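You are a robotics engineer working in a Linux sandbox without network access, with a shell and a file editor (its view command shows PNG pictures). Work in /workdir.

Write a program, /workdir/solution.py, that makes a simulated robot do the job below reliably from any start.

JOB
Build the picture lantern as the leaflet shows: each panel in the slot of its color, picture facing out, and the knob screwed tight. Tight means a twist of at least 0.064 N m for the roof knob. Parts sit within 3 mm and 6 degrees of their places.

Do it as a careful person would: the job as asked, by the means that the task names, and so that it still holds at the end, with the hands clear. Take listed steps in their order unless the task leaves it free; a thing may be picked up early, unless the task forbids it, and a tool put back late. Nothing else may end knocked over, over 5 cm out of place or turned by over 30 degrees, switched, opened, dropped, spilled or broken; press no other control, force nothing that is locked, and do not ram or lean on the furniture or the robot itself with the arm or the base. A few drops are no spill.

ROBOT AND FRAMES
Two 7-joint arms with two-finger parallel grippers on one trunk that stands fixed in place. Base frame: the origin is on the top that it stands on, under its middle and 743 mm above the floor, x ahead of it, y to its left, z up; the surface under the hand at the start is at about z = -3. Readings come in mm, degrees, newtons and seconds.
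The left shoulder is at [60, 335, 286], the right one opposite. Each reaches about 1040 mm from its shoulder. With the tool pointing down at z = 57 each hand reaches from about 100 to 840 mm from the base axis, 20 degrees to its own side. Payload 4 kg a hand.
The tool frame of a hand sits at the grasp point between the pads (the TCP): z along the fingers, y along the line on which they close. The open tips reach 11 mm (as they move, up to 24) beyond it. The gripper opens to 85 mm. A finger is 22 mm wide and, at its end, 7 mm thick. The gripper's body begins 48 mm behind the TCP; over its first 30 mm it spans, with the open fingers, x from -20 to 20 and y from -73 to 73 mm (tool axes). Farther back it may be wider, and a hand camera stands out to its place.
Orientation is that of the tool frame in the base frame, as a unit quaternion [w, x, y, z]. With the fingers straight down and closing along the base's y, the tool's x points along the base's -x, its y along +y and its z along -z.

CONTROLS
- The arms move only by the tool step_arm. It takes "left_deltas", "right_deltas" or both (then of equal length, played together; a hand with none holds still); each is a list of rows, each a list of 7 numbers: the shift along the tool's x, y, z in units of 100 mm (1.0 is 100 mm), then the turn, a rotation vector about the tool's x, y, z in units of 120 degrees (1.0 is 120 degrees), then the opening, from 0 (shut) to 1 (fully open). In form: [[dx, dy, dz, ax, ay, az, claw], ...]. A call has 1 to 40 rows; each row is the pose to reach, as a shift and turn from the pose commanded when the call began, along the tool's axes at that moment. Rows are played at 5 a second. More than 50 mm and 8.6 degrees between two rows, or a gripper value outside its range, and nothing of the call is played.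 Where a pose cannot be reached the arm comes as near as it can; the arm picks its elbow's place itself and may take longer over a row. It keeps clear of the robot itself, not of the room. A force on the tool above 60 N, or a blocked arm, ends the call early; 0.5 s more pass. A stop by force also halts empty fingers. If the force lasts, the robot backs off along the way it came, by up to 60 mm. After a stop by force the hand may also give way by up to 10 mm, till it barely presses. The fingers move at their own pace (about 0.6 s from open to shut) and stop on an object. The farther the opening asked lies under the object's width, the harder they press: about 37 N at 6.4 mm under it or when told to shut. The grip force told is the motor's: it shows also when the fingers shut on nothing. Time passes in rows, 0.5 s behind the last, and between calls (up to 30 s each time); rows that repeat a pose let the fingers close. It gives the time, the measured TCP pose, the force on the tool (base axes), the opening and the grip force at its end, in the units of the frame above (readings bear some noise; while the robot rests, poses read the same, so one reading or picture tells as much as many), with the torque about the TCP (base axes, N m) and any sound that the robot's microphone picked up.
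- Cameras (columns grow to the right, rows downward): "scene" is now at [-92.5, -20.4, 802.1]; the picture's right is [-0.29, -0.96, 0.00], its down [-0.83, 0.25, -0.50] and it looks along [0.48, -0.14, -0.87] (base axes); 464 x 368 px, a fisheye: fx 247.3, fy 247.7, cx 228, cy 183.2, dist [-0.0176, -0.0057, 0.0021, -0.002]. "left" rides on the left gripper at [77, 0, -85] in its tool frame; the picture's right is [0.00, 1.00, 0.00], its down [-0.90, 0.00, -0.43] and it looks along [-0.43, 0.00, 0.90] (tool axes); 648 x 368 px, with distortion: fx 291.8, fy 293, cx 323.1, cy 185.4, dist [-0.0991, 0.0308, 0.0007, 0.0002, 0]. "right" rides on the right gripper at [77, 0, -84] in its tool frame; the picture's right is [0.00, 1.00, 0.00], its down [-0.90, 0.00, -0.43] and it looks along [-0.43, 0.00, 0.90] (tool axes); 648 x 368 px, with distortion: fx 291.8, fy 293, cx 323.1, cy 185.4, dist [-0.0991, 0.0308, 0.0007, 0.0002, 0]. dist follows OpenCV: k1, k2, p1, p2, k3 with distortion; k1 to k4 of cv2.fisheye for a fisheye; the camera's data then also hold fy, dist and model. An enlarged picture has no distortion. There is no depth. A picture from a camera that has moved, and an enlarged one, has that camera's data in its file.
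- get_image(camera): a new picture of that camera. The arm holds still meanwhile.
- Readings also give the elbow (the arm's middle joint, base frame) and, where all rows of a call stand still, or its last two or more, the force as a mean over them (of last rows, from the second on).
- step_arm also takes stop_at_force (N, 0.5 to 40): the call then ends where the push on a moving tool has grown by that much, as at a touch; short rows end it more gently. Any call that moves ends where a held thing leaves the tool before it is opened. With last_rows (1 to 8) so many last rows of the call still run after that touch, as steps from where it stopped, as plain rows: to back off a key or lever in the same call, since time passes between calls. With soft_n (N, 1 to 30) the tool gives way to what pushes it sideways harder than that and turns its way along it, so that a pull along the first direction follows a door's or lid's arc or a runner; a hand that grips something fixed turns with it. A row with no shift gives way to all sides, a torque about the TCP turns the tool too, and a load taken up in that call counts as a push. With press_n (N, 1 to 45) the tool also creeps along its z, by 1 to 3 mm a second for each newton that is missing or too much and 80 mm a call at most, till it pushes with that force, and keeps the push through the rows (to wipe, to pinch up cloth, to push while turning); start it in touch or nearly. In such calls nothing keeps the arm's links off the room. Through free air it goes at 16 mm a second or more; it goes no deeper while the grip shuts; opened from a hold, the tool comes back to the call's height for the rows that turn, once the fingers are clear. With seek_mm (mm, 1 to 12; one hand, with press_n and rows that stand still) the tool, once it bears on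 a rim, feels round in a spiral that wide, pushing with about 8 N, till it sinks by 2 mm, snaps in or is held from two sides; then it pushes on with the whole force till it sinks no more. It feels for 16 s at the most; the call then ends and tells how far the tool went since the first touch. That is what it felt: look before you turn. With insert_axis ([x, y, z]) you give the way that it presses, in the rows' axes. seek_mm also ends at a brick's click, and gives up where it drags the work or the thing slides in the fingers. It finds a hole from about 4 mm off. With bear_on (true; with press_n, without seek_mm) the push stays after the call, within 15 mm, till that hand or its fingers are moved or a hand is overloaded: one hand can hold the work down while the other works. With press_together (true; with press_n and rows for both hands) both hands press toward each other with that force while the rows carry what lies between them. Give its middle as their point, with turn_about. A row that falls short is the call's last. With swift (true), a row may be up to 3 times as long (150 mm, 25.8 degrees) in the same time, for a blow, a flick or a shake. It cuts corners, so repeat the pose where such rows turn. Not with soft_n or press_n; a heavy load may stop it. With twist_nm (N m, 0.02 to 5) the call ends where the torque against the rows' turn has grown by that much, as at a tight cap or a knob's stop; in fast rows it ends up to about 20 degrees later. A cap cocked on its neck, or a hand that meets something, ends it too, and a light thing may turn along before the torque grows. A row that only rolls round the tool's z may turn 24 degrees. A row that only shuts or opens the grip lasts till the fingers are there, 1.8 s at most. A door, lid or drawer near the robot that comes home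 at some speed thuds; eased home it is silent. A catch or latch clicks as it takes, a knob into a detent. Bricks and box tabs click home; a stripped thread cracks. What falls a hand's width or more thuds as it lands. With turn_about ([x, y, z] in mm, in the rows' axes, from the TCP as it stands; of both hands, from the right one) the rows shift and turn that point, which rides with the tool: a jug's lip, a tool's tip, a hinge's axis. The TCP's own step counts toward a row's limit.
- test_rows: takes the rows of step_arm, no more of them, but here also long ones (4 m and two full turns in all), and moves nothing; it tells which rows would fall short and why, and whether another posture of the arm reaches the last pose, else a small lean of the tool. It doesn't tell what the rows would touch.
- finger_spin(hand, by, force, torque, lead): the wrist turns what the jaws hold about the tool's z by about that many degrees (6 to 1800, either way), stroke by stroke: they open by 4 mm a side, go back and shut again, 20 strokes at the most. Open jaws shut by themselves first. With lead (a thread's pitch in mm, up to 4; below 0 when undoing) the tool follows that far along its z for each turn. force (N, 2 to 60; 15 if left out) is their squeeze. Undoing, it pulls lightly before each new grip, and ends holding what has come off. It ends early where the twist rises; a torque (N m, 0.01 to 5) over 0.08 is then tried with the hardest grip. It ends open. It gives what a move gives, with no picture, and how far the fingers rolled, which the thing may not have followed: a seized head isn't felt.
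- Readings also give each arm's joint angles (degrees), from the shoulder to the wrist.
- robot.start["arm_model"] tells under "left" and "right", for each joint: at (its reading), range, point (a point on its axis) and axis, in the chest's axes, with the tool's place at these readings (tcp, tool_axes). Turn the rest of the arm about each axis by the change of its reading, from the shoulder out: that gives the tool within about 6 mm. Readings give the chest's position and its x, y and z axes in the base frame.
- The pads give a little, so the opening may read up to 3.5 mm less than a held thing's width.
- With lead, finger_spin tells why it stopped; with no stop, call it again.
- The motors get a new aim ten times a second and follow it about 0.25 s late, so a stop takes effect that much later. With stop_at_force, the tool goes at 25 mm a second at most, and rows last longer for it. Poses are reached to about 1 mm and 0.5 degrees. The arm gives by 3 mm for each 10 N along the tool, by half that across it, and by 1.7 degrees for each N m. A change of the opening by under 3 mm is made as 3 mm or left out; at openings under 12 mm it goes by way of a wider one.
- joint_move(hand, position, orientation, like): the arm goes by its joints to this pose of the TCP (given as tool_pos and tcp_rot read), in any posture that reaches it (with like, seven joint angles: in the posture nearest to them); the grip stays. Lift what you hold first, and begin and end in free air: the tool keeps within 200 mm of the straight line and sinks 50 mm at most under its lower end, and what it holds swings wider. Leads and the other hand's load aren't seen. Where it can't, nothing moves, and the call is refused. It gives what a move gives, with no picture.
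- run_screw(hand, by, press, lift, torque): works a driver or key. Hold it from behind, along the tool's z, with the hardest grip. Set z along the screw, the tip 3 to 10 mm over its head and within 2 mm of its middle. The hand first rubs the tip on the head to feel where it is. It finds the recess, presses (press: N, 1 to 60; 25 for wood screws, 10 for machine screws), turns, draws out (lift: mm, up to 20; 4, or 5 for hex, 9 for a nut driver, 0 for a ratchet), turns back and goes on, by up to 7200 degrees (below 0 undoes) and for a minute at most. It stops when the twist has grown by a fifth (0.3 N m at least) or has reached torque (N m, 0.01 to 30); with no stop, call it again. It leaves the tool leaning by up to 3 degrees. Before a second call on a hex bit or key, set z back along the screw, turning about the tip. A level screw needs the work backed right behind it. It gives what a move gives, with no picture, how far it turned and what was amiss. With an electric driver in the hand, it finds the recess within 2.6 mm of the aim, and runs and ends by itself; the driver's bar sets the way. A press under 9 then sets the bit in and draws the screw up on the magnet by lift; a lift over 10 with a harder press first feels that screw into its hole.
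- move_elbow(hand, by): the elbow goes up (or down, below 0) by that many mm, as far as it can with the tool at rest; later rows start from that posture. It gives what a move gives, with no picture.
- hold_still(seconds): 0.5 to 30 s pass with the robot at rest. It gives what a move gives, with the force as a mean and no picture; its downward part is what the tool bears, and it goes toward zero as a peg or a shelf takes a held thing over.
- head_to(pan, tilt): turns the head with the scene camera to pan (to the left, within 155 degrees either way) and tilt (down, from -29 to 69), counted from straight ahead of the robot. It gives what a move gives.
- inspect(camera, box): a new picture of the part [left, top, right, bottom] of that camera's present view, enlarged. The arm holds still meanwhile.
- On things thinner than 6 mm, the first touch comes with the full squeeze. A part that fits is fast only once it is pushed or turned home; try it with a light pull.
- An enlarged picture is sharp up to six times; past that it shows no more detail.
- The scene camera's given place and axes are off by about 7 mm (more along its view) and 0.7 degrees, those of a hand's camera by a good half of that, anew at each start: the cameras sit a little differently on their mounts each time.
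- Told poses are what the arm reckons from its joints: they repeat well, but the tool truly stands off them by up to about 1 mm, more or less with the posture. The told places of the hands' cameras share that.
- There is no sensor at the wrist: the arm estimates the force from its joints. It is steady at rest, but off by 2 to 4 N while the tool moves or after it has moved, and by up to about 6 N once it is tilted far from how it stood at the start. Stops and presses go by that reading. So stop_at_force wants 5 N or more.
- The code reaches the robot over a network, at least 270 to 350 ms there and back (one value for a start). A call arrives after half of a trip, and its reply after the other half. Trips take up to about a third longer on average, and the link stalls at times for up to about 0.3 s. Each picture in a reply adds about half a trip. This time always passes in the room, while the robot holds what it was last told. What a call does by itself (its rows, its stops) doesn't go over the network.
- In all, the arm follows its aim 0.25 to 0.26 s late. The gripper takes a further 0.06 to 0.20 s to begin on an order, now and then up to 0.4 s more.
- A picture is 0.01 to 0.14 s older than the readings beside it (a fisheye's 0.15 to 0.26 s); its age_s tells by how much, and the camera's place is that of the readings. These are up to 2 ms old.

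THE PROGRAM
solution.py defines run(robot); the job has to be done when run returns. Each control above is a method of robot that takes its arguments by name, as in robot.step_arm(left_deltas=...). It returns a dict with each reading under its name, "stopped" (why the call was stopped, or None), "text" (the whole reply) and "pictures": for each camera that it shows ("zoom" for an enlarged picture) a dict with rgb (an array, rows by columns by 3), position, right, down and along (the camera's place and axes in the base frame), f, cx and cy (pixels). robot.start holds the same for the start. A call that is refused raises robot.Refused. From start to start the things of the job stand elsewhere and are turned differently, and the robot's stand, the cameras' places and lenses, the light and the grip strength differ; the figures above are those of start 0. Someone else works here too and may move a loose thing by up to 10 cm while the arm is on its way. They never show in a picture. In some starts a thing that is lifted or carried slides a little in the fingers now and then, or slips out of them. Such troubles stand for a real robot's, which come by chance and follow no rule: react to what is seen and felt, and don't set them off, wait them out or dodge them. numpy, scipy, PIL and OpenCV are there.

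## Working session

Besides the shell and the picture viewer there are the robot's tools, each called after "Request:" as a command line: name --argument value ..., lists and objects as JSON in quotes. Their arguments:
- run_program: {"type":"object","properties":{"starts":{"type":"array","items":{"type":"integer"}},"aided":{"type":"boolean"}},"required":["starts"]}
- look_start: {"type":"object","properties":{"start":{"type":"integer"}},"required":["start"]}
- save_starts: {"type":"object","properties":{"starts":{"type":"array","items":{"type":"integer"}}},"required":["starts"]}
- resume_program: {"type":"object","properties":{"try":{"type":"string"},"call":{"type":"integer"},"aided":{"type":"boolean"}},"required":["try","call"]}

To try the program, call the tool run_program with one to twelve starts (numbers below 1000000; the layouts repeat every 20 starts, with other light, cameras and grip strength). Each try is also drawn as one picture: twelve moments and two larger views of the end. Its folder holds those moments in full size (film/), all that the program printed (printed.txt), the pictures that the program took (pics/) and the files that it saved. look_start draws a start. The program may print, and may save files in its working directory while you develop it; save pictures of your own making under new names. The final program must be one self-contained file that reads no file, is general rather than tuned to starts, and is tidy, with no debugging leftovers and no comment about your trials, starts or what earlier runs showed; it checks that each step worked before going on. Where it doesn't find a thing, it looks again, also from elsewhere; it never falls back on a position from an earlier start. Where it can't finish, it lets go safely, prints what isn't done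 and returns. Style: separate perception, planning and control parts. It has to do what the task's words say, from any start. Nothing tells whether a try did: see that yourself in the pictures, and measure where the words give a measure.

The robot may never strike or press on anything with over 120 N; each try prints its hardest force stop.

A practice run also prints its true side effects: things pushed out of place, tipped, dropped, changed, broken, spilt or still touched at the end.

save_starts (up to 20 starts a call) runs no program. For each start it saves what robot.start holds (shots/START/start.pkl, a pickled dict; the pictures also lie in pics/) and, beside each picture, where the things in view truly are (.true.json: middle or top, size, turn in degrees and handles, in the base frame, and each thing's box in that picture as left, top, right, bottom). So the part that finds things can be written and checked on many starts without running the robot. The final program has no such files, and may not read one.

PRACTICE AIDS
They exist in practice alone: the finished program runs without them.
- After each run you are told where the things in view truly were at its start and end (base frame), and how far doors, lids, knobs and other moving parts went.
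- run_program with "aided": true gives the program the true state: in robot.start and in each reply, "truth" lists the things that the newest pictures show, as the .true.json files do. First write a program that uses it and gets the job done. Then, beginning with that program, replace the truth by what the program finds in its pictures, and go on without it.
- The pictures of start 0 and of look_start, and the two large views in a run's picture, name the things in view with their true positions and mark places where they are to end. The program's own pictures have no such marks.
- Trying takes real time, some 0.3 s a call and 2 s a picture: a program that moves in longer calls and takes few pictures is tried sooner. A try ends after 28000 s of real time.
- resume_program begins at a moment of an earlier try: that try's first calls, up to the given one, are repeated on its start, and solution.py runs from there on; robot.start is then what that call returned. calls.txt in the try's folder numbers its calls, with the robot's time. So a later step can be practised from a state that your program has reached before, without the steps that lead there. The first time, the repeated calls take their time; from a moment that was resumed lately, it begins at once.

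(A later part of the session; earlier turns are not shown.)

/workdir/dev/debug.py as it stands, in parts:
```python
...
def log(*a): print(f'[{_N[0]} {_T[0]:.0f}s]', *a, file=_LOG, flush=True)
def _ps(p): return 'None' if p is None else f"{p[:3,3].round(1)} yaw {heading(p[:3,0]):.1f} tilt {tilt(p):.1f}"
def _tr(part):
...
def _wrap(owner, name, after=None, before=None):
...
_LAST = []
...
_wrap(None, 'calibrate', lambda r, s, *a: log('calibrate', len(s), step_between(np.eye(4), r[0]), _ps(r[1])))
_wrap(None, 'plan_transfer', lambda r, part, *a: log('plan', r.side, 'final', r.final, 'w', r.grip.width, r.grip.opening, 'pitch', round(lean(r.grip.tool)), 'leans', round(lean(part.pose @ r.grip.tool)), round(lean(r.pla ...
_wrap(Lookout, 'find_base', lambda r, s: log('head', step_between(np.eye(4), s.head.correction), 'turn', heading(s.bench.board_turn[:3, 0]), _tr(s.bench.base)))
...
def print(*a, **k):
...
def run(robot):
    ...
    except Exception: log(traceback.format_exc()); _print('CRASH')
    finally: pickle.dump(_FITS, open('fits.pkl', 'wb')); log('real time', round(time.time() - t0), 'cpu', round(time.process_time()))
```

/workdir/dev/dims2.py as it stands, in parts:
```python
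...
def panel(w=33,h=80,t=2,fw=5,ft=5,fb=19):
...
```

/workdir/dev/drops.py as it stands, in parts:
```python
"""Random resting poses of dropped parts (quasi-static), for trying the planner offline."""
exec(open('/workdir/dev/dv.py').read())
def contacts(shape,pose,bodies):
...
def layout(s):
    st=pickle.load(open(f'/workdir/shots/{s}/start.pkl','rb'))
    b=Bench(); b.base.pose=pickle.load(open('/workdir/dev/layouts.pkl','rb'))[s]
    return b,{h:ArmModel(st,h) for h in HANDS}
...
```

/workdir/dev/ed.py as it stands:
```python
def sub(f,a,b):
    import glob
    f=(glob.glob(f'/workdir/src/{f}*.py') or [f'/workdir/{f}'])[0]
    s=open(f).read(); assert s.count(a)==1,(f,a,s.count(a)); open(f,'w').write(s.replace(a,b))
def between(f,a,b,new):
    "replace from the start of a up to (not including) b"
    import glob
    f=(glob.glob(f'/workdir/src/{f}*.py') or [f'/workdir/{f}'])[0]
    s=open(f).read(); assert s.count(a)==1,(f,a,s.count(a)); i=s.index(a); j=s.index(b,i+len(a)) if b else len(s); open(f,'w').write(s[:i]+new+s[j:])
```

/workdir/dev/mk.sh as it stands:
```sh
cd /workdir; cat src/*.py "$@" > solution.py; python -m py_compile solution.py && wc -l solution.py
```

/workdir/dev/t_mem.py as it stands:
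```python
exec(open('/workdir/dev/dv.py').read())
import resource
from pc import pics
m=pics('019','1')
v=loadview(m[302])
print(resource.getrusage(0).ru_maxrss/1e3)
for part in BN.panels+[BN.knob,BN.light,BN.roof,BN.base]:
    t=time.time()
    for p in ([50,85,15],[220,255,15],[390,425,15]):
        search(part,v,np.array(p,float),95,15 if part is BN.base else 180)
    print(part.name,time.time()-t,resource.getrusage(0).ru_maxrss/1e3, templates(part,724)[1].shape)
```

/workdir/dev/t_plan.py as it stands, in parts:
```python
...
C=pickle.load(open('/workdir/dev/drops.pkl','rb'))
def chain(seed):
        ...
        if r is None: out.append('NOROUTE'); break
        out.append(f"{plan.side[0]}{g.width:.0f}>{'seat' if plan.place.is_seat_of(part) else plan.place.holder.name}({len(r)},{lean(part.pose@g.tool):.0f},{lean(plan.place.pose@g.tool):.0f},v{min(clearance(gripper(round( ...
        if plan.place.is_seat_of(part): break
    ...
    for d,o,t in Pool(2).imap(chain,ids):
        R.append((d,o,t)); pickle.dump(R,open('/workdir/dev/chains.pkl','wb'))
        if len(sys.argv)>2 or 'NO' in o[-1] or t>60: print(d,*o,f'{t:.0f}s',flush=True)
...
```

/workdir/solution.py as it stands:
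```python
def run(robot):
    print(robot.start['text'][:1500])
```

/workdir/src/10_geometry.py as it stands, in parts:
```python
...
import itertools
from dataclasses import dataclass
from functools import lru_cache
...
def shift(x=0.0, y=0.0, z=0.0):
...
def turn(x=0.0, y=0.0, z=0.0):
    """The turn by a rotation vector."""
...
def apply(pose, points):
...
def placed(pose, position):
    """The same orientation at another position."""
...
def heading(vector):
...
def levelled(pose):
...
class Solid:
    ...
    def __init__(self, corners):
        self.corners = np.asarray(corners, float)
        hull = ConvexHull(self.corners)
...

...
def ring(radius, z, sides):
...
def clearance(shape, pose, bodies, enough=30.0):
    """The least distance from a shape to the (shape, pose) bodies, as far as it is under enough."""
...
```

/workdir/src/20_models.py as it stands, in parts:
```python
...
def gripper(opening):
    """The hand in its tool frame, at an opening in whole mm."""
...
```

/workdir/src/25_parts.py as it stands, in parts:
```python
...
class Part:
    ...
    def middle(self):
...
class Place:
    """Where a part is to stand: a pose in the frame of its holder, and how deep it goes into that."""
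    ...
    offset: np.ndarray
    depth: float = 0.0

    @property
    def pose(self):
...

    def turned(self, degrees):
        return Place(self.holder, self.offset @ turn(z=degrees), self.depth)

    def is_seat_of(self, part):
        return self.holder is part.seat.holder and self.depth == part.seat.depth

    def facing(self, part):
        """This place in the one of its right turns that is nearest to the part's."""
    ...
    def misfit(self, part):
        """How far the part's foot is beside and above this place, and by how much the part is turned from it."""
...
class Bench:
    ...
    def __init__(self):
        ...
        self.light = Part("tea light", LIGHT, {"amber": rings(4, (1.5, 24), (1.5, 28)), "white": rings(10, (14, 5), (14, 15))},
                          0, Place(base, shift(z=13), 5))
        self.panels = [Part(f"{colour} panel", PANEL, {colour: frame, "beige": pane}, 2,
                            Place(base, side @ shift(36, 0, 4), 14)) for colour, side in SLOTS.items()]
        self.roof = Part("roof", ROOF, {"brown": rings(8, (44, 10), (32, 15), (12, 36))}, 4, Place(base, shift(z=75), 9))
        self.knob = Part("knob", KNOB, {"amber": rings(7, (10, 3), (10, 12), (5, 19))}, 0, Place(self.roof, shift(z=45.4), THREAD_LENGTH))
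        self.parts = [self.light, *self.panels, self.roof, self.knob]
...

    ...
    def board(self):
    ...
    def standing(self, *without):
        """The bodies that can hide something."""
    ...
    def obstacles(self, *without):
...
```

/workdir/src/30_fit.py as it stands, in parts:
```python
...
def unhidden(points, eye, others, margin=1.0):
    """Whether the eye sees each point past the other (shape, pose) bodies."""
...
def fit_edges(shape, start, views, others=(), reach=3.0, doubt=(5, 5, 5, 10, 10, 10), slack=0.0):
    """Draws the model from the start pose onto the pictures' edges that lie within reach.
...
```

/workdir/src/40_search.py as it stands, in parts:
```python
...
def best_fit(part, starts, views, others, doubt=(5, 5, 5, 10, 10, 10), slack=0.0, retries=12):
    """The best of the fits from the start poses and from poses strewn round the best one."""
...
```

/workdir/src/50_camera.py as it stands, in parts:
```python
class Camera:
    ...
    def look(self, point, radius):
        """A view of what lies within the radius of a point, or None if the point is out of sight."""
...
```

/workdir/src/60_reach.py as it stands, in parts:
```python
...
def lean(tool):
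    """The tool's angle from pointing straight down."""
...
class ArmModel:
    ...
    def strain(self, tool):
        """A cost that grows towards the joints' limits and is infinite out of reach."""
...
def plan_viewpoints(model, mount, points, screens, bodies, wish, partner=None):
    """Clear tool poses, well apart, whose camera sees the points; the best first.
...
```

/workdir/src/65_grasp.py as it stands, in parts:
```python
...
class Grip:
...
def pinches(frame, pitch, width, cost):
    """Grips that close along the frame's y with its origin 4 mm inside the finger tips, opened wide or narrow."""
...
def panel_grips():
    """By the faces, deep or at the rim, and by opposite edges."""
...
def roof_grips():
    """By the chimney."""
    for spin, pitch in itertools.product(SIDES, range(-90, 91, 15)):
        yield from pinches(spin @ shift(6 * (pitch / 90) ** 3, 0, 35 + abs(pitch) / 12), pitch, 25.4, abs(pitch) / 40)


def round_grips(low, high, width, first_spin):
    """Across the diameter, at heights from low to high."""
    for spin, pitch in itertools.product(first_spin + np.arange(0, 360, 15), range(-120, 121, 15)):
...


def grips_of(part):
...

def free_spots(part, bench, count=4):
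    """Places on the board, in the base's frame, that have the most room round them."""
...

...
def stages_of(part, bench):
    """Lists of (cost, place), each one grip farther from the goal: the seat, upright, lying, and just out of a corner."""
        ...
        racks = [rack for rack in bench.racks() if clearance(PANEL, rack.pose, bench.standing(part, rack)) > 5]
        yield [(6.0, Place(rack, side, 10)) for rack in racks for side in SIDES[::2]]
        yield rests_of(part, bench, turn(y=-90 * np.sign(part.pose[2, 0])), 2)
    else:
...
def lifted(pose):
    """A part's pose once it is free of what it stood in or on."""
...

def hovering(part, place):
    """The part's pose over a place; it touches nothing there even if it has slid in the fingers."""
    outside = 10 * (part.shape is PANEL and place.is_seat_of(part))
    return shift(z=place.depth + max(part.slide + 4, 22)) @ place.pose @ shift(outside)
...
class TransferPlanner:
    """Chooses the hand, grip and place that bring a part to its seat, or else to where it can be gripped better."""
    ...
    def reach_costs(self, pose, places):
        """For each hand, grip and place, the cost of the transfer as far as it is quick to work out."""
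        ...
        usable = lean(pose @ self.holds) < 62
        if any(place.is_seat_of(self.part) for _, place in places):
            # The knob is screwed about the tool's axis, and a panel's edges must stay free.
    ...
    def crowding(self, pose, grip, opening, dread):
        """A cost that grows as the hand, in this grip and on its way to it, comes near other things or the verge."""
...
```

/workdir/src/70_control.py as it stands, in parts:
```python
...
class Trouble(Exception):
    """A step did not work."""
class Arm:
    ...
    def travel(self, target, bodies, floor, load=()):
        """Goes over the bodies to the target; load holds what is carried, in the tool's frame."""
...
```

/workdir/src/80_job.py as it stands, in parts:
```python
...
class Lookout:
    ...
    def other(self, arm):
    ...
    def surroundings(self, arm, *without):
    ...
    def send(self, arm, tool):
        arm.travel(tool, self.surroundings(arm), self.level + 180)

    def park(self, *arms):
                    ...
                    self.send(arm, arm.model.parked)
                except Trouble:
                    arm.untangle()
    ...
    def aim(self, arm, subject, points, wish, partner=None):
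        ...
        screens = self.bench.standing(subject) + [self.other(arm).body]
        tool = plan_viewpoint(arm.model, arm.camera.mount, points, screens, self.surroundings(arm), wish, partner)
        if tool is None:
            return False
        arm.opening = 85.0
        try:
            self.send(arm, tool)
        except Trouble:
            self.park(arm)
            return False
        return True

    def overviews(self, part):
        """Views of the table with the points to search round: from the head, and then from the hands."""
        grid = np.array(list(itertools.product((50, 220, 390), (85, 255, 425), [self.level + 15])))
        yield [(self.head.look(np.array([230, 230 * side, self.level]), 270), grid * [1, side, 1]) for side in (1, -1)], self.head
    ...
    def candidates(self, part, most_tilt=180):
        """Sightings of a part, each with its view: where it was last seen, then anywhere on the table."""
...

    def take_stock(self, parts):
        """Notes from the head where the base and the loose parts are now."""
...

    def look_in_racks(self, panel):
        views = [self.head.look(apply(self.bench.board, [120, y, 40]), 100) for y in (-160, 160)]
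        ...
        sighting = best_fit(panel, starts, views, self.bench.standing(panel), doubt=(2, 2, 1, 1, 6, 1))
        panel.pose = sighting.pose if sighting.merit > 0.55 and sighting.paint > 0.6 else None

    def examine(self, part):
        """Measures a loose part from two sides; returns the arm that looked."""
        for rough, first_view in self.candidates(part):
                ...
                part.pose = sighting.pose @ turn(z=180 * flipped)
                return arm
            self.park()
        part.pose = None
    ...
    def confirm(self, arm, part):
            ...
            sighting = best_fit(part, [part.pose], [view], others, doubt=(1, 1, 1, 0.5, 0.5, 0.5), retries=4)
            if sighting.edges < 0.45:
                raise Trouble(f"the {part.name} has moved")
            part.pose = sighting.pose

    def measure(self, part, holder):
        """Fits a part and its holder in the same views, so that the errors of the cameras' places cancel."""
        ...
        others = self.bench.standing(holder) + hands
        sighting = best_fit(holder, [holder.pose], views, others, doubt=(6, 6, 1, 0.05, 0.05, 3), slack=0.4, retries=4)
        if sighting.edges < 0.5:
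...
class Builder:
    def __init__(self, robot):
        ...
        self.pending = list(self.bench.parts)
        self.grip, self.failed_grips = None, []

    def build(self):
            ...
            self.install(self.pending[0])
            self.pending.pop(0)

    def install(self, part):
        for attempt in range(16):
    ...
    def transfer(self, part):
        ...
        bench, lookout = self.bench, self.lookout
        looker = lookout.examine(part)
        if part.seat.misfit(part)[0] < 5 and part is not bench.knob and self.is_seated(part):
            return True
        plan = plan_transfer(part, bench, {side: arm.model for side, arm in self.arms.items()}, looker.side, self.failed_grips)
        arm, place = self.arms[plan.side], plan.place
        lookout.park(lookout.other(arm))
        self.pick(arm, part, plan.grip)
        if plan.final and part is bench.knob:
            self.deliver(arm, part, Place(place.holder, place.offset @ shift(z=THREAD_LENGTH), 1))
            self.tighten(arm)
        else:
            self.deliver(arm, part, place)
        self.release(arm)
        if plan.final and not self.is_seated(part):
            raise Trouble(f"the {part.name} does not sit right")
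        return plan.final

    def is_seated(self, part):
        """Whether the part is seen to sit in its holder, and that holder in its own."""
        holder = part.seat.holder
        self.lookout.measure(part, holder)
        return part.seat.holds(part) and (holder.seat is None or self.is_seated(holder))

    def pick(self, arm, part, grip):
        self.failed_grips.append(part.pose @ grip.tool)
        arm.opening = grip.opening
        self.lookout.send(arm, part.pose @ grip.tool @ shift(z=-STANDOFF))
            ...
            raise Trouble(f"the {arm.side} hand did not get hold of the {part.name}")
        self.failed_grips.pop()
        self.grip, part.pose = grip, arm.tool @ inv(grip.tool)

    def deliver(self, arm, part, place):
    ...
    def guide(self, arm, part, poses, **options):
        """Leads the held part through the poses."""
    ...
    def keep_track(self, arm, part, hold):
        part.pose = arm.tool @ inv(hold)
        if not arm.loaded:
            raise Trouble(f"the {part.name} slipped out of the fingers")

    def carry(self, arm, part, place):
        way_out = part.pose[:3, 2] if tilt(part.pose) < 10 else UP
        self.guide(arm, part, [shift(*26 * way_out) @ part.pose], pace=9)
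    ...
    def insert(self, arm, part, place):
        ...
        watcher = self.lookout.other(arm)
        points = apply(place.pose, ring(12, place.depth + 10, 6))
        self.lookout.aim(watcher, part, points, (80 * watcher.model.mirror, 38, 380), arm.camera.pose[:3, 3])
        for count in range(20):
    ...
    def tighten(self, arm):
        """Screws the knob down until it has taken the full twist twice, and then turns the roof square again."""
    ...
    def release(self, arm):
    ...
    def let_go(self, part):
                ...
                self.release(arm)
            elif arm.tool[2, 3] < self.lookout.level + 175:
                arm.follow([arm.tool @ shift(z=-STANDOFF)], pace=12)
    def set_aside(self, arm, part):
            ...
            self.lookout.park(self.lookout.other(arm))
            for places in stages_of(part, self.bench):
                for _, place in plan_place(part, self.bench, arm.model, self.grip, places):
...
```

```bash
cd /workdir/dev; python - <<'E'
exec(open('/workdir/dev/dv.py').read())
L=pickle.load(open('layouts.pkl','rb'))
for s in range(20):
    T={t['name']:t for f in glob.glob(f'/workdir/shots/{s}/pics/*.true.json') for t in json.load(open(f))['things']}
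    t=T['lantern leaflet']; print(s,apply(inv(L[s]),t['centre']).round(),round(t['yaw']+90-heading(L[s][:3,0])),end='; ')
print(t)
R=pickle.load(open('chains.pkl','rb')); print(len(R),np.percentile([r[2] for r in R],[50,75,90,100]),np.bincount([len(r[1]) for r in R]))
for d,o,t in R:
    if 'panel' in d and int(d.split()[0])<45: print(d.split('world')[0].replace('panel at',''),*o,round(t))
E
```

```text
0 [334.  38. 125.] -4; 1 [324. -11. 125.] -6; 2 [341.  80. 125.] -3; 3 [342.  74. 125.] -3; 4 [313. -50. 125.] -8; 5 [302. -80. 125.] 1; 6 [314.  -2. 124.] 0; 7 [322.   5. 125.] -5; 8 [308. -30. 125.] -1; 9 [318.  63. 124.] 9; 10 [345.  23. 125.] -2; 11 [322.  53. 124.] -4; 12 [325.  27. 125.] -5; 13 [306. -26. 124.] 5; 14 [314.  89. 124.] 7; 15 [328. -83. 125.] 2; 16 [340. 131. 125.] 2; 17 [311.  90. 124.] -3; 18 [321. -43. 125.] -3; 19 [309.  -8. 125.] -3; {'name': 'lantern leaflet', 'centre': [580.0, 151.0, 126.0], 'size': [420.0, 193.0, 265.0], 'yaw': -86.0, 'tilt': 0, 'foot_top_z': [-7.0, 259.0], 'box': [-5, 142, 346, 382]}
90 [  3.95  15.06  27.44 170.83] [ 0 26 34 28  0  0  2]
1 orange  [-14. -36.  26.]  l66>rack(26,44,60,v16,c14) r4>seat(27,0,0,v30,c1) 1
3 green  [ 82. 165.   8.]  l66>rack(15,37,45,v9,c14) r4>seat(27,0,0,v30,c1) 1
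4 yellow  [ 146. -169.    8.]  l66>rack(25,48,30,v30,c11) r4>seat(15,0,0,v30,c1) 1
5 yellow  [ 97. -26.   2.]  r66>rack(15,30,60,v-3,c16) r4>seat(15,0,0,v30,c1) 23
6 green  [113. -63.  11.]  l80>base(6,0,15,v11,c18) l66>rack(26,45,45,v24,c12) l4>seat(10,0,0,v30,c1) 22
8 yellow  [  46. -145.    2.]  l66>rack(27,45,45,v24,c13) r4>seat(15,0,0,v30,c1) 4
9 green  [115. 123.  12.]  r66>base(26,16,15,v30,c19) r66>rack(15,45,45,v20,c12) r4>seat(27,0,0,v30,c2) 28
10 green  [ 118. -103.   12.]  l66>rack(25,30,60,v16,c12) l4>seat(10,0,0,v30,c1) 1
11 orange  [  2. -37.  29.]  r66>base(13,33,0,v30,c18) l66>rack(24,45,45,v30,c12) l4>seat(6,0,0,v30,c1) 10
12 blue  [ 73. 103.   8.]  r66>rack(15,41,45,v11,c13) l4>seat(15,0,0,v30,c1) 1
14 orange  [ -21. -184.    2.]  l66>base(11,0,0,v30,c18) l66>rack(19,60,30,v20,c13) r4>seat(27,0,0,v30,c1) 14
16 orange  [70. 22. 14.]  r80>base(6,4,4,v30,c29) l66>base(3,0,0,v30,c28) l66>base(3,0,0,v30,c28) l66>base(3,0,0,v30,c28) l66>base(3,0,0,v30,c28) NOEND 156
17 green  [ -5. -53.  39.]  r4>seat(15,19,0,v30,c4) 0
19 blue  [ 49. -77.  24.]  r66>rack(22,26,45,v30,c12) r4>seat(15,0,0,v30,c1) 1
21 yellow  [26. 17. 86.]  l66>rack(21,45,45,v24,c12) r4>seat(15,0,0,v30,c1) 1
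22 green  [ 3. 10. 86.]  l66>rack(15,45,45,v24,c12) l4>seat(10,0,0,v30,c1) 0
24 green  [  76. -125.    8.]  l66>rack(24,36,60,v17,c14) r4>seat(27,0,0,v30,c1) 1
25 orange  [-44. -42.  21.]  l66>base(14,16,0,v30,c18) l66>rack(26,45,45,v30,c12) r4>seat(27,0,0,v30,c1) 15
28 yellow  [ 81. 101.   8.]  r80>base(21,8,0,v28,c19) r66>rack(21,45,45,v30,c12) l4>seat(15,0,0,v30,c1) 28
30 orange  [ 20. -62.  16.]  l66>rack(15,26,60,v22,c14) r4>seat(27,0,0,v30,c1) 1
31 blue  [ 56. -53.  35.]  r66>base(18,27,30,v30,c18) r66>rack(27,45,45,v22,c12) r4>seat(15,0,0,v30,c1) 21
35 orange  [145. -43.   7.]  l66>rack(22,31,60,v-6,c15) r4>seat(27,0,0,v30,c1) 1
36 green  [103. 241.  10.]  l66>base(20,9,0,v5,c18) r66>rack(27,45,45,v22,c12) l4>seat(27,0,0,v30,c1) 17
37 orange  [50. 17. 20.]  l66>base(18,21,0,v30,c17) l66>rack(24,45,45,v30,c12) l4>seat(6,0,0,v30,c1) 10
38 blue  [105. 184.  10.]  r66>base(11,11,0,v26,c17) r66>rack(21,45,45,v30,c12) l4>seat(15,0,0,v30,c1) 8
40 blue  [153. 147.   9.]  r80>base(11,8,15,v16,c18) r66>rack(24,45,45,v22,c11) l4>seat(15,0,0,v30,c1) 6
41 yellow  [ 56. -84.   2.]  l66>rack(23,45,45,v24,c13) r4>seat(15,0,0,v30,c1) 2
43 orange  [-25. -60.  16.]  r66>base(9,19,0,v30,c19) r66>rack(24,60,30,v22,c13) l4>seat(8,0,0,v30,c1) 27
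44 yellow  [115.  93.  12.]  l66>rack(16,30,60,v-1,c17) l4>seat(15,0,0,v30,c1) 40
```

```bash
cd /workdir/dev; cat > e3.py <<'E'
from ed import *
sub('25','''    def is_seat_of(self, part):
        return self.holder is part.seat.holder and self.depth == part.seat.depth

''','')
sub('25','''    depth: float = 0.0
''','''    depth: float = 0.0
    final: bool = False  # whether the part is to stay there
''')
sub('25','return Place(self.holder, self.offset @ turn(z=degrees), self.depth)','return replace(self, offset=self.offset @ turn(z=degrees))')
sub('10','import dataclass','import dataclass, replace')
sub('25','Place(base, shift(z=13), 5)','Place(base, shift(z=13), 5, True)')
sub('25','shift(36, 0, 4), 14)','shift(36, 0, 4), 14, True)')
sub('25',' 4, Place(base, shift(z=75), 9))','\n                         4, Place(base, shift(z=75), 9, True))')
sub('25',' 0, Place(self.roof, shift(z=45.4), THREAD_LENGTH))','\n                         0, Place(self.roof, shift(z=45.4), THREAD_LENGTH, True))')
sub('65','part.shape is PANEL and place.is_seat_of(part)','part.shape is PANEL and place.final')
sub('65','any(place.is_seat_of(self.part) for','any(place.final for')
sub('65','''        yield [(6.0, Place(rack, side, 10)) for rack in racks for side in SIDES[::2]]
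''','''        slots = [(6.0, Place(rack, np.eye(4), 10)) for rack in racks] + [(6.5, replace(part.seat, final=False))]
        yield [(cost, slot.turned(spin)) for cost, slot in slots for spin in (0, 180)]
''')
E
python e3.py; sed -i 's/plan.place.is_seat_of(part)/plan.place.final/g; s/else plan.place.holder.name/else plan.place.holder.name+str(round(plan.place.depth))/' t_plan.py; cat > t1.py <<'E'
from t_plan import *
b,M=layout(0); P,k=C[20]
for p,q in zip(b.parts,P): p.pose=q
part=b.roof; pl=TransferPlanner(part,b,M,grips_of(part))
for g in pl.grips:
    t=part.pose@g.tool
    if lean(t)<62: print(round(lean(g.tool)),g.opening,round(lean(t)),[M[h].strain(t).round(1) for h in M],pl.crowding(part.pose,g,g.opening,1/6),clearance(gripper(round(g.opening)),t,pl.obstacles))
for places in stages_of(part,b): print(len(places),pl.reach_costs(part.pose,places).min(initial=np.inf))
E
python t1.py;  export OMP_NUM_THREADS=1 OPENBLAS_NUM_THREADS=1;  timeout 400 python t_plan.py "[16,68]" v
```

```text
90 33.4 45 [np.float64(0.0), np.float64(inf)] inf -5.22852903575513
90 47.4 45 [np.float64(0.0), np.float64(inf)] inf -5.22852903575513
75 33.4 60 [np.float64(0.2), np.float64(inf)] inf -6.1380193426334415
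75 47.4 60 [np.float64(0.2), np.float64(inf)] inf -6.1380193426334415
75 33.4 60 [np.float64(inf), np.float64(0.0)] inf -10.715903132169998
75 47.4 60 [np.float64(inf), np.float64(0.0)] inf -10.715903132169998
90 33.4 45 [np.float64(inf), np.float64(0.0)] inf -5.228529035755145
90 47.4 45 [np.float64(inf), np.float64(0.0)] inf -5.228529035755145
4 inf
119 14.640413216279681
40 6.628197621354928
40 29.660363446642428
16 orange panel at [70. 22. 14.] world [308. -65.] up [ 0.96 -0.27  0.07] l80>base0(8,16,0,v27,c19) l66>base14(17,45,45,v10,c13) l4>seat(3,0,0,v30,c0) 38s
68 orange panel at [ 96. 219.   9.] world [285. 263.] up [ 0.99 -0.14 -0.07] r66>base0(4,20,15,v10,c18) r66>base14(17,45,45,v10,c12) r4>seat(3,0,0,v30,c0) 16s
2 mean t 27.292908430099487 [0 0 0 2]
```

```bash
cd /workdir/dev; cat > e4.py <<'E'
from ed import *
sub('65','''    """By the chimney."""''','''    """By the chimney, and from below by the plug."""''')
sub('65','''pitch, 25.4, abs(pitch) / 40)
''','''pitch, 25.4, abs(pitch) / 40)
    for spin, pitch in itertools.product(SIDES, range(-45, 46, 15)):
        sine, cosine = turn(y=abs(pitch))[[0, 2], 2]
        yield from pinches(spin @ shift(z=8.7 - 4 * cosine - 11 * sine), 180 + pitch, 67, 3 + abs(pitch) / 30)
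''')
sub('65','''def hovering(''','''def fallen(part, bench):
    """A dropped part's pose when it first strikes something."""
    pose, bodies = part.pose, bench.obstacles(part)
    while pose[2, 3] > bench.board[2, 3] and (room := clearance(part.shape, pose, bodies)) > 1:
        pose = shift(z=-room) @ pose
    return pose


def hovering(''')
sub('80','self.level + 180)','self.level + HEADROOM)')
sub('80','self.lookout.level + 175:','self.lookout.level + HEADROOM - 5:')
between('80','        tool = plan_viewpoint(','    def overviews','''        arm.opening = 85.0
        tools = plan_viewpoints(arm.model, arm.camera.mount, points, screens, self.surroundings(arm), wish, partner)
        for tool in itertools.islice(tools, 3):
            try:
                self.send(arm, tool)
                return True
            except Trouble:
                self.park(arm)
        return False

''')
between('80','    def take_stock','    def look_in_racks','''    def take_stock(self, loose):
        """Notes where the base and the loose parts are now."""
        self.park()
        self.follow_base([part for part in self.bench.parts if part not in loose])
        for part in loose:
            if part.pose is None or self.has_moved(part):
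                part.pose = self.locate(part)
                self.park()

    def follow_base(self, riders):
        """Takes note if the base has shifted, with the board and the parts that ride on it."""
        base = self.bench.base
        view = self.head.look(base.middle, 100)
        near = best_fit(base, [base.pose], [view], self.bench.standing(base), doubt=(8, 8, 0.01, 0.01, 0.01, 4))
        if near.edges < 0.55:
            far = (sighting for sighting, _ in self.candidates(base, most_tilt=15) if sighting.merit > 0.55)
            near = next(far, near)
            self.park()
        if near.edges >= 0.55:
            change = levelled(placed(near.pose, np.r_[near.pose[:2, 3], self.level])) @ inv(base.pose)
            for part in [base, *riders]:
                part.pose = change @ (part.seat.pose if part.pose is None else part.pose)

    def has_moved(self, part):
        """Whether the head sees that the part is no longer where it was."""
        view, others = self.head.look(part.middle, part.shape.radius + 30), self.bench.standing(part)
        if view is None or not unhidden(part.middle[None], view.eye, others).all():
            return False
        return best_fit(part, [part.pose], [view], others, doubt=(2, 2, 2, 3, 3, 3), retries=2).merit < 0.5

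    def locate(self, part):
        """The part's rough pose, or None."""
        sighting = self.look_in_racks(part) if part.shape is PANEL else None
        sighting = sighting or next(self.candidates(part), [None])[0]
        return sighting and sighting.pose

''')
sub('80','''        panel.pose = sighting.pose if sighting.merit > 0.55 and sighting.paint > 0.6 else None''','''        return sighting if sighting.merit > 0.55 and sighting.paint > 0.6 else None''')
sub('80','two sides; returns the arm that looked.','two sides.')
sub('80','''                return arm
''','''                return
''')
between('80','    def measure(','        corners = np','''    def measure(self, part, holder, held=True):
        """Fits a part and its holder in the same views, so that the errors of the cameras' places cancel."""
''')
between('80','        sighting = best_fit(holder','        if sighting.edges < 0.45:\n            raise Trouble(f"the {part.name} is not where it should','''        doubt = (6, 6, 1 if holder.seat else 0.01, 0.05, 0.05, 3)
        pose = levelled(best_fit(holder, [holder.pose], views, others, doubt, slack=0.4, retries=4).pose)
        fits = [fit_edges(holder.shape, pose, [view], others, 2, (1, 1, 1, 0.1, 0.1, 0.2)) for view in views]
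        if all(fit.support < 0.55 for fit in fits):
            raise Trouble(f"the {holder.name} is not where it was")
        holder.pose = pose
        for view, fit in zip(views, fits):
            if fit.support > 0.55:
                view.pose = holder.pose @ inv(fit.pose) @ view.pose
        if held:
            starts = [shift(z=-slide) @ part.pose for slide in np.arange(0, part.slide, 4)]
        else:
            starts = [part.pose, part.seat.facing(part).pose]
        others = self.bench.standing(part) + hands
        sighting = best_fit(part, starts, views, others, doubt=np.repeat([5, part.shape.radius / 13], 3))
''')
sub('80','self.grip, self.failed_grips = None, []','self.failures = []')
sub('80','''            self.pending.pop(0)
''','''            self.pending.pop(0)
            self.failures.clear()
''')
between('80','        looker = lookout','    def is_seated','''        lookout.examine(part)
        if part.seat.misfit(part)[0] < 5 and part is not bench.knob and self.is_seated(part):
            return True
        models = {side: arm.model for side, arm in self.arms.items()}
        plan = TransferPlanner(part, bench, models, grips_of(part), self.failures).plan()
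        if plan is None:
            raise Trouble(f"no hand can get at the {part.name}")
        arm, place = self.arms[plan.side], plan.place
        self.failures.append((plan.side, part.pose @ plan.grip.tool))
        lookout.park(lookout.other(arm))
        self.pick(arm, part, plan.grip)
        if place.final and part is bench.knob:
            self.deliver(arm, part, Place(place.holder, place.offset @ shift(z=THREAD_LENGTH), 1))
            self.tighten(arm)
        else:
            self.deliver(arm, part, place)
        self.release(arm)
        if place.final and not self.is_seated(part):
            raise Trouble(f"the {part.name} does not sit right")
        self.failures.pop()
        return place.final

''')
sub('80','''        self.lookout.measure(part, holder)
        return''','''        self.lookout.measure(part, holder, held=False)
        return''')
sub('80','''        self.failed_grips.append(part.pose @ grip.tool)
''','')
sub('80','''        self.failed_grips.pop()
        self.grip, part.pose = grip, arm.tool @ inv(grip.tool)''','''        part.pose = arm.tool @ inv(grip.tool)''')
sub('80','''        if not arm.loaded:
            raise Trouble(f"the {part.name} slipped''','''        if not arm.loaded:
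            part.pose = fallen(part, self.bench)
            raise Trouble(f"the {part.name} slipped''')
between('80','        way_out = ','        finally:','''        self.guide(arm, part, [lifted(part.pose)], pace=9)
        hold, over = inv(part.pose) @ arm.tool, hovering(part, place)
        load = [(part.shape, inv(over @ hold) @ shift(z=-slide) @ over) for slide in (0, part.slide / 2)]
        try:
            arm.travel(over @ hold, self.lookout.surroundings(arm, part), self.lookout.level, load)
''')
sub('80','''        points = apply(place.pose, ring(12, place.depth + 10, 6))
''','''        points = apply(place.pose @ shift(z=place.depth + 3), np.vstack(list(part.paint.values())))
''')
between('80','            for places in stages_of(part, self.bench):','        except Trouble','''            grip = Grip(inv(part.pose) @ arm.tool, arm.width, arm.width, 0)
            if plan := TransferPlanner(part, self.bench, {arm.side: arm.model}, [grip]).plan(first_stage=1):
                self.deliver(arm, part, plan.place)
                return
''')
sub('dev/debug.py',"""_wrap(None, 'plan_transfer', lambda r, part, *a: log('plan', r.side, 'final', r.final, 'w', r.grip.width, r.grip.opening, 'pitch', round(lean(r.grip.tool)), 'leans', round(lean(part.pose @ r.grip.tool)),""","""_wrap(Lookout, 'has_moved', lambda r, s, p: r and log('MOVED?', p.name, _LAST[-1], _tr(p)))
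_wrap(Lookout, 'locate', lambda r, s, p: log('  locate', p.name, _ps(r)))
_wrap(Lookout, 'follow_base', lambda r, s, p: log('  follow_base', _ps(s.bench.base.pose), _LAST[-1], _tr(s.bench.base)))
_wrap(Lookout, 'aim', lambda r, s, a, p, *x: r or log('NO VIEWPOINT', a.side, p.name))
_wrap(TransferPlanner, 'plan', lambda r, s, **k: r and log('plan', r.side, 'final', r.place.final, f'c{r.cost:.1f}', 'w', r.grip.width, r.grip.opening, 'pitch', round(lean(r.grip.tool)), 'leans', round(lean(s.part.pose @ r.grip.tool)),""")
E
python e4.py; cat sm.sh; export OMP_NUM_THREADS=1 OPENBLAS_NUM_THREADS=1; python t_mem.py | tail -2;  timeout 560 python t_plan.py "[13,20,32,33]+list(range(90,180))" 2>&1 | tail -30
```

```text
# sm.sh run : one line per start
for d in $(ls -dv /workdir/runs/$1_start*); do echo -n "${d##*_}: "; grep -E "===|PRINT|real time|SOUND|Error" $d/log.txt | sed -E "s/ [0-9]+s\]/]/; s/=== transfer //; s/PRINT Trying again: (the )?/!/; s/ panel//; s/\['[0-9].*//; s/ +/ /g; s/\] /]/; s/SOUND heard: /~/" | cut -c1-60 | tr '\n' ' ' | cut -c1-${2:-700}; echo; done
roof 0.9703752994537354 229.384 (2952, 88, 3)
base 1.3048605918884277 229.384 (10584, 100, 3)
32 roof at [-104.  -65.   15.] world [107. -84.] up [-0.58  0.04 -0.81] NOPLAN 24s
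156 knob at [ -6. -64.  13.] world [ 223. -143.] up [ 0.74 -0.67 -0.09] NOPLAN 6s
94 mean t 9.607713100758005 [ 0 20 34 40]
```

```bash
cd /workdir/dev; cat > e5.py <<'E'
from ed import *
between('65','def round_grips','def free_spots','''def round_grips(low, high, width):
    """Across the diameter, at heights from low to high."""
    for spin, pitch in itertools.product(range(0, 360, 15), range(-120, 121, 15)):
        z = np.interp(abs(pitch), [0, 20, 50, 90], [low, high, high, low])
        yield from pinches(shift(z=z) @ turn(z=spin), pitch, width, abs(pitch) / 60)


def knob_grips():
    """Across the diameter, and from end to end."""
    yield from round_grips(6, 9.5, 25.5)
    for spin, pitch in itertools.product(SIDES[1::2], range(-45, 46, 15)):
        yield from pinches(shift(z=11.85) @ turn(y=90) @ spin, pitch, 23.7, 4)


def grips_of(part):
    """All the ways to hold a part; those of a round part are counted from its highest side."""
    if part.folds:
        return list(panel_grips() if part.shape is PANEL else roof_grips())
    grips = round_grips(11, 14, 36) if part.shape is LIGHT else knob_grips()
    return [replace(grip, tool=turn(z=heading(part.pose[2, :3])) @ grip.tool) for grip in grips]


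''')
E
python e5.py; python t_plan.py "[156]" v; cd ..; sh dev/mk.sh dev/debug.py; python -c "import solution"; python -m pyflakes solution.py 2>&1 | head
```

```text
156 knob at [ -6. -64.  13.] world [ 223. -143.] up [ 0.74 -0.67 -0.09] l24>base0(7,16,15,v30,c17) l26>base0(18,45,33,v30,c10) l26>seat(7,0,0,v30,c1) 14s
1 mean t 13.505558252334595 [0 0 0 1]
1670 solution.py
python3.13: No module named pyflakes
```

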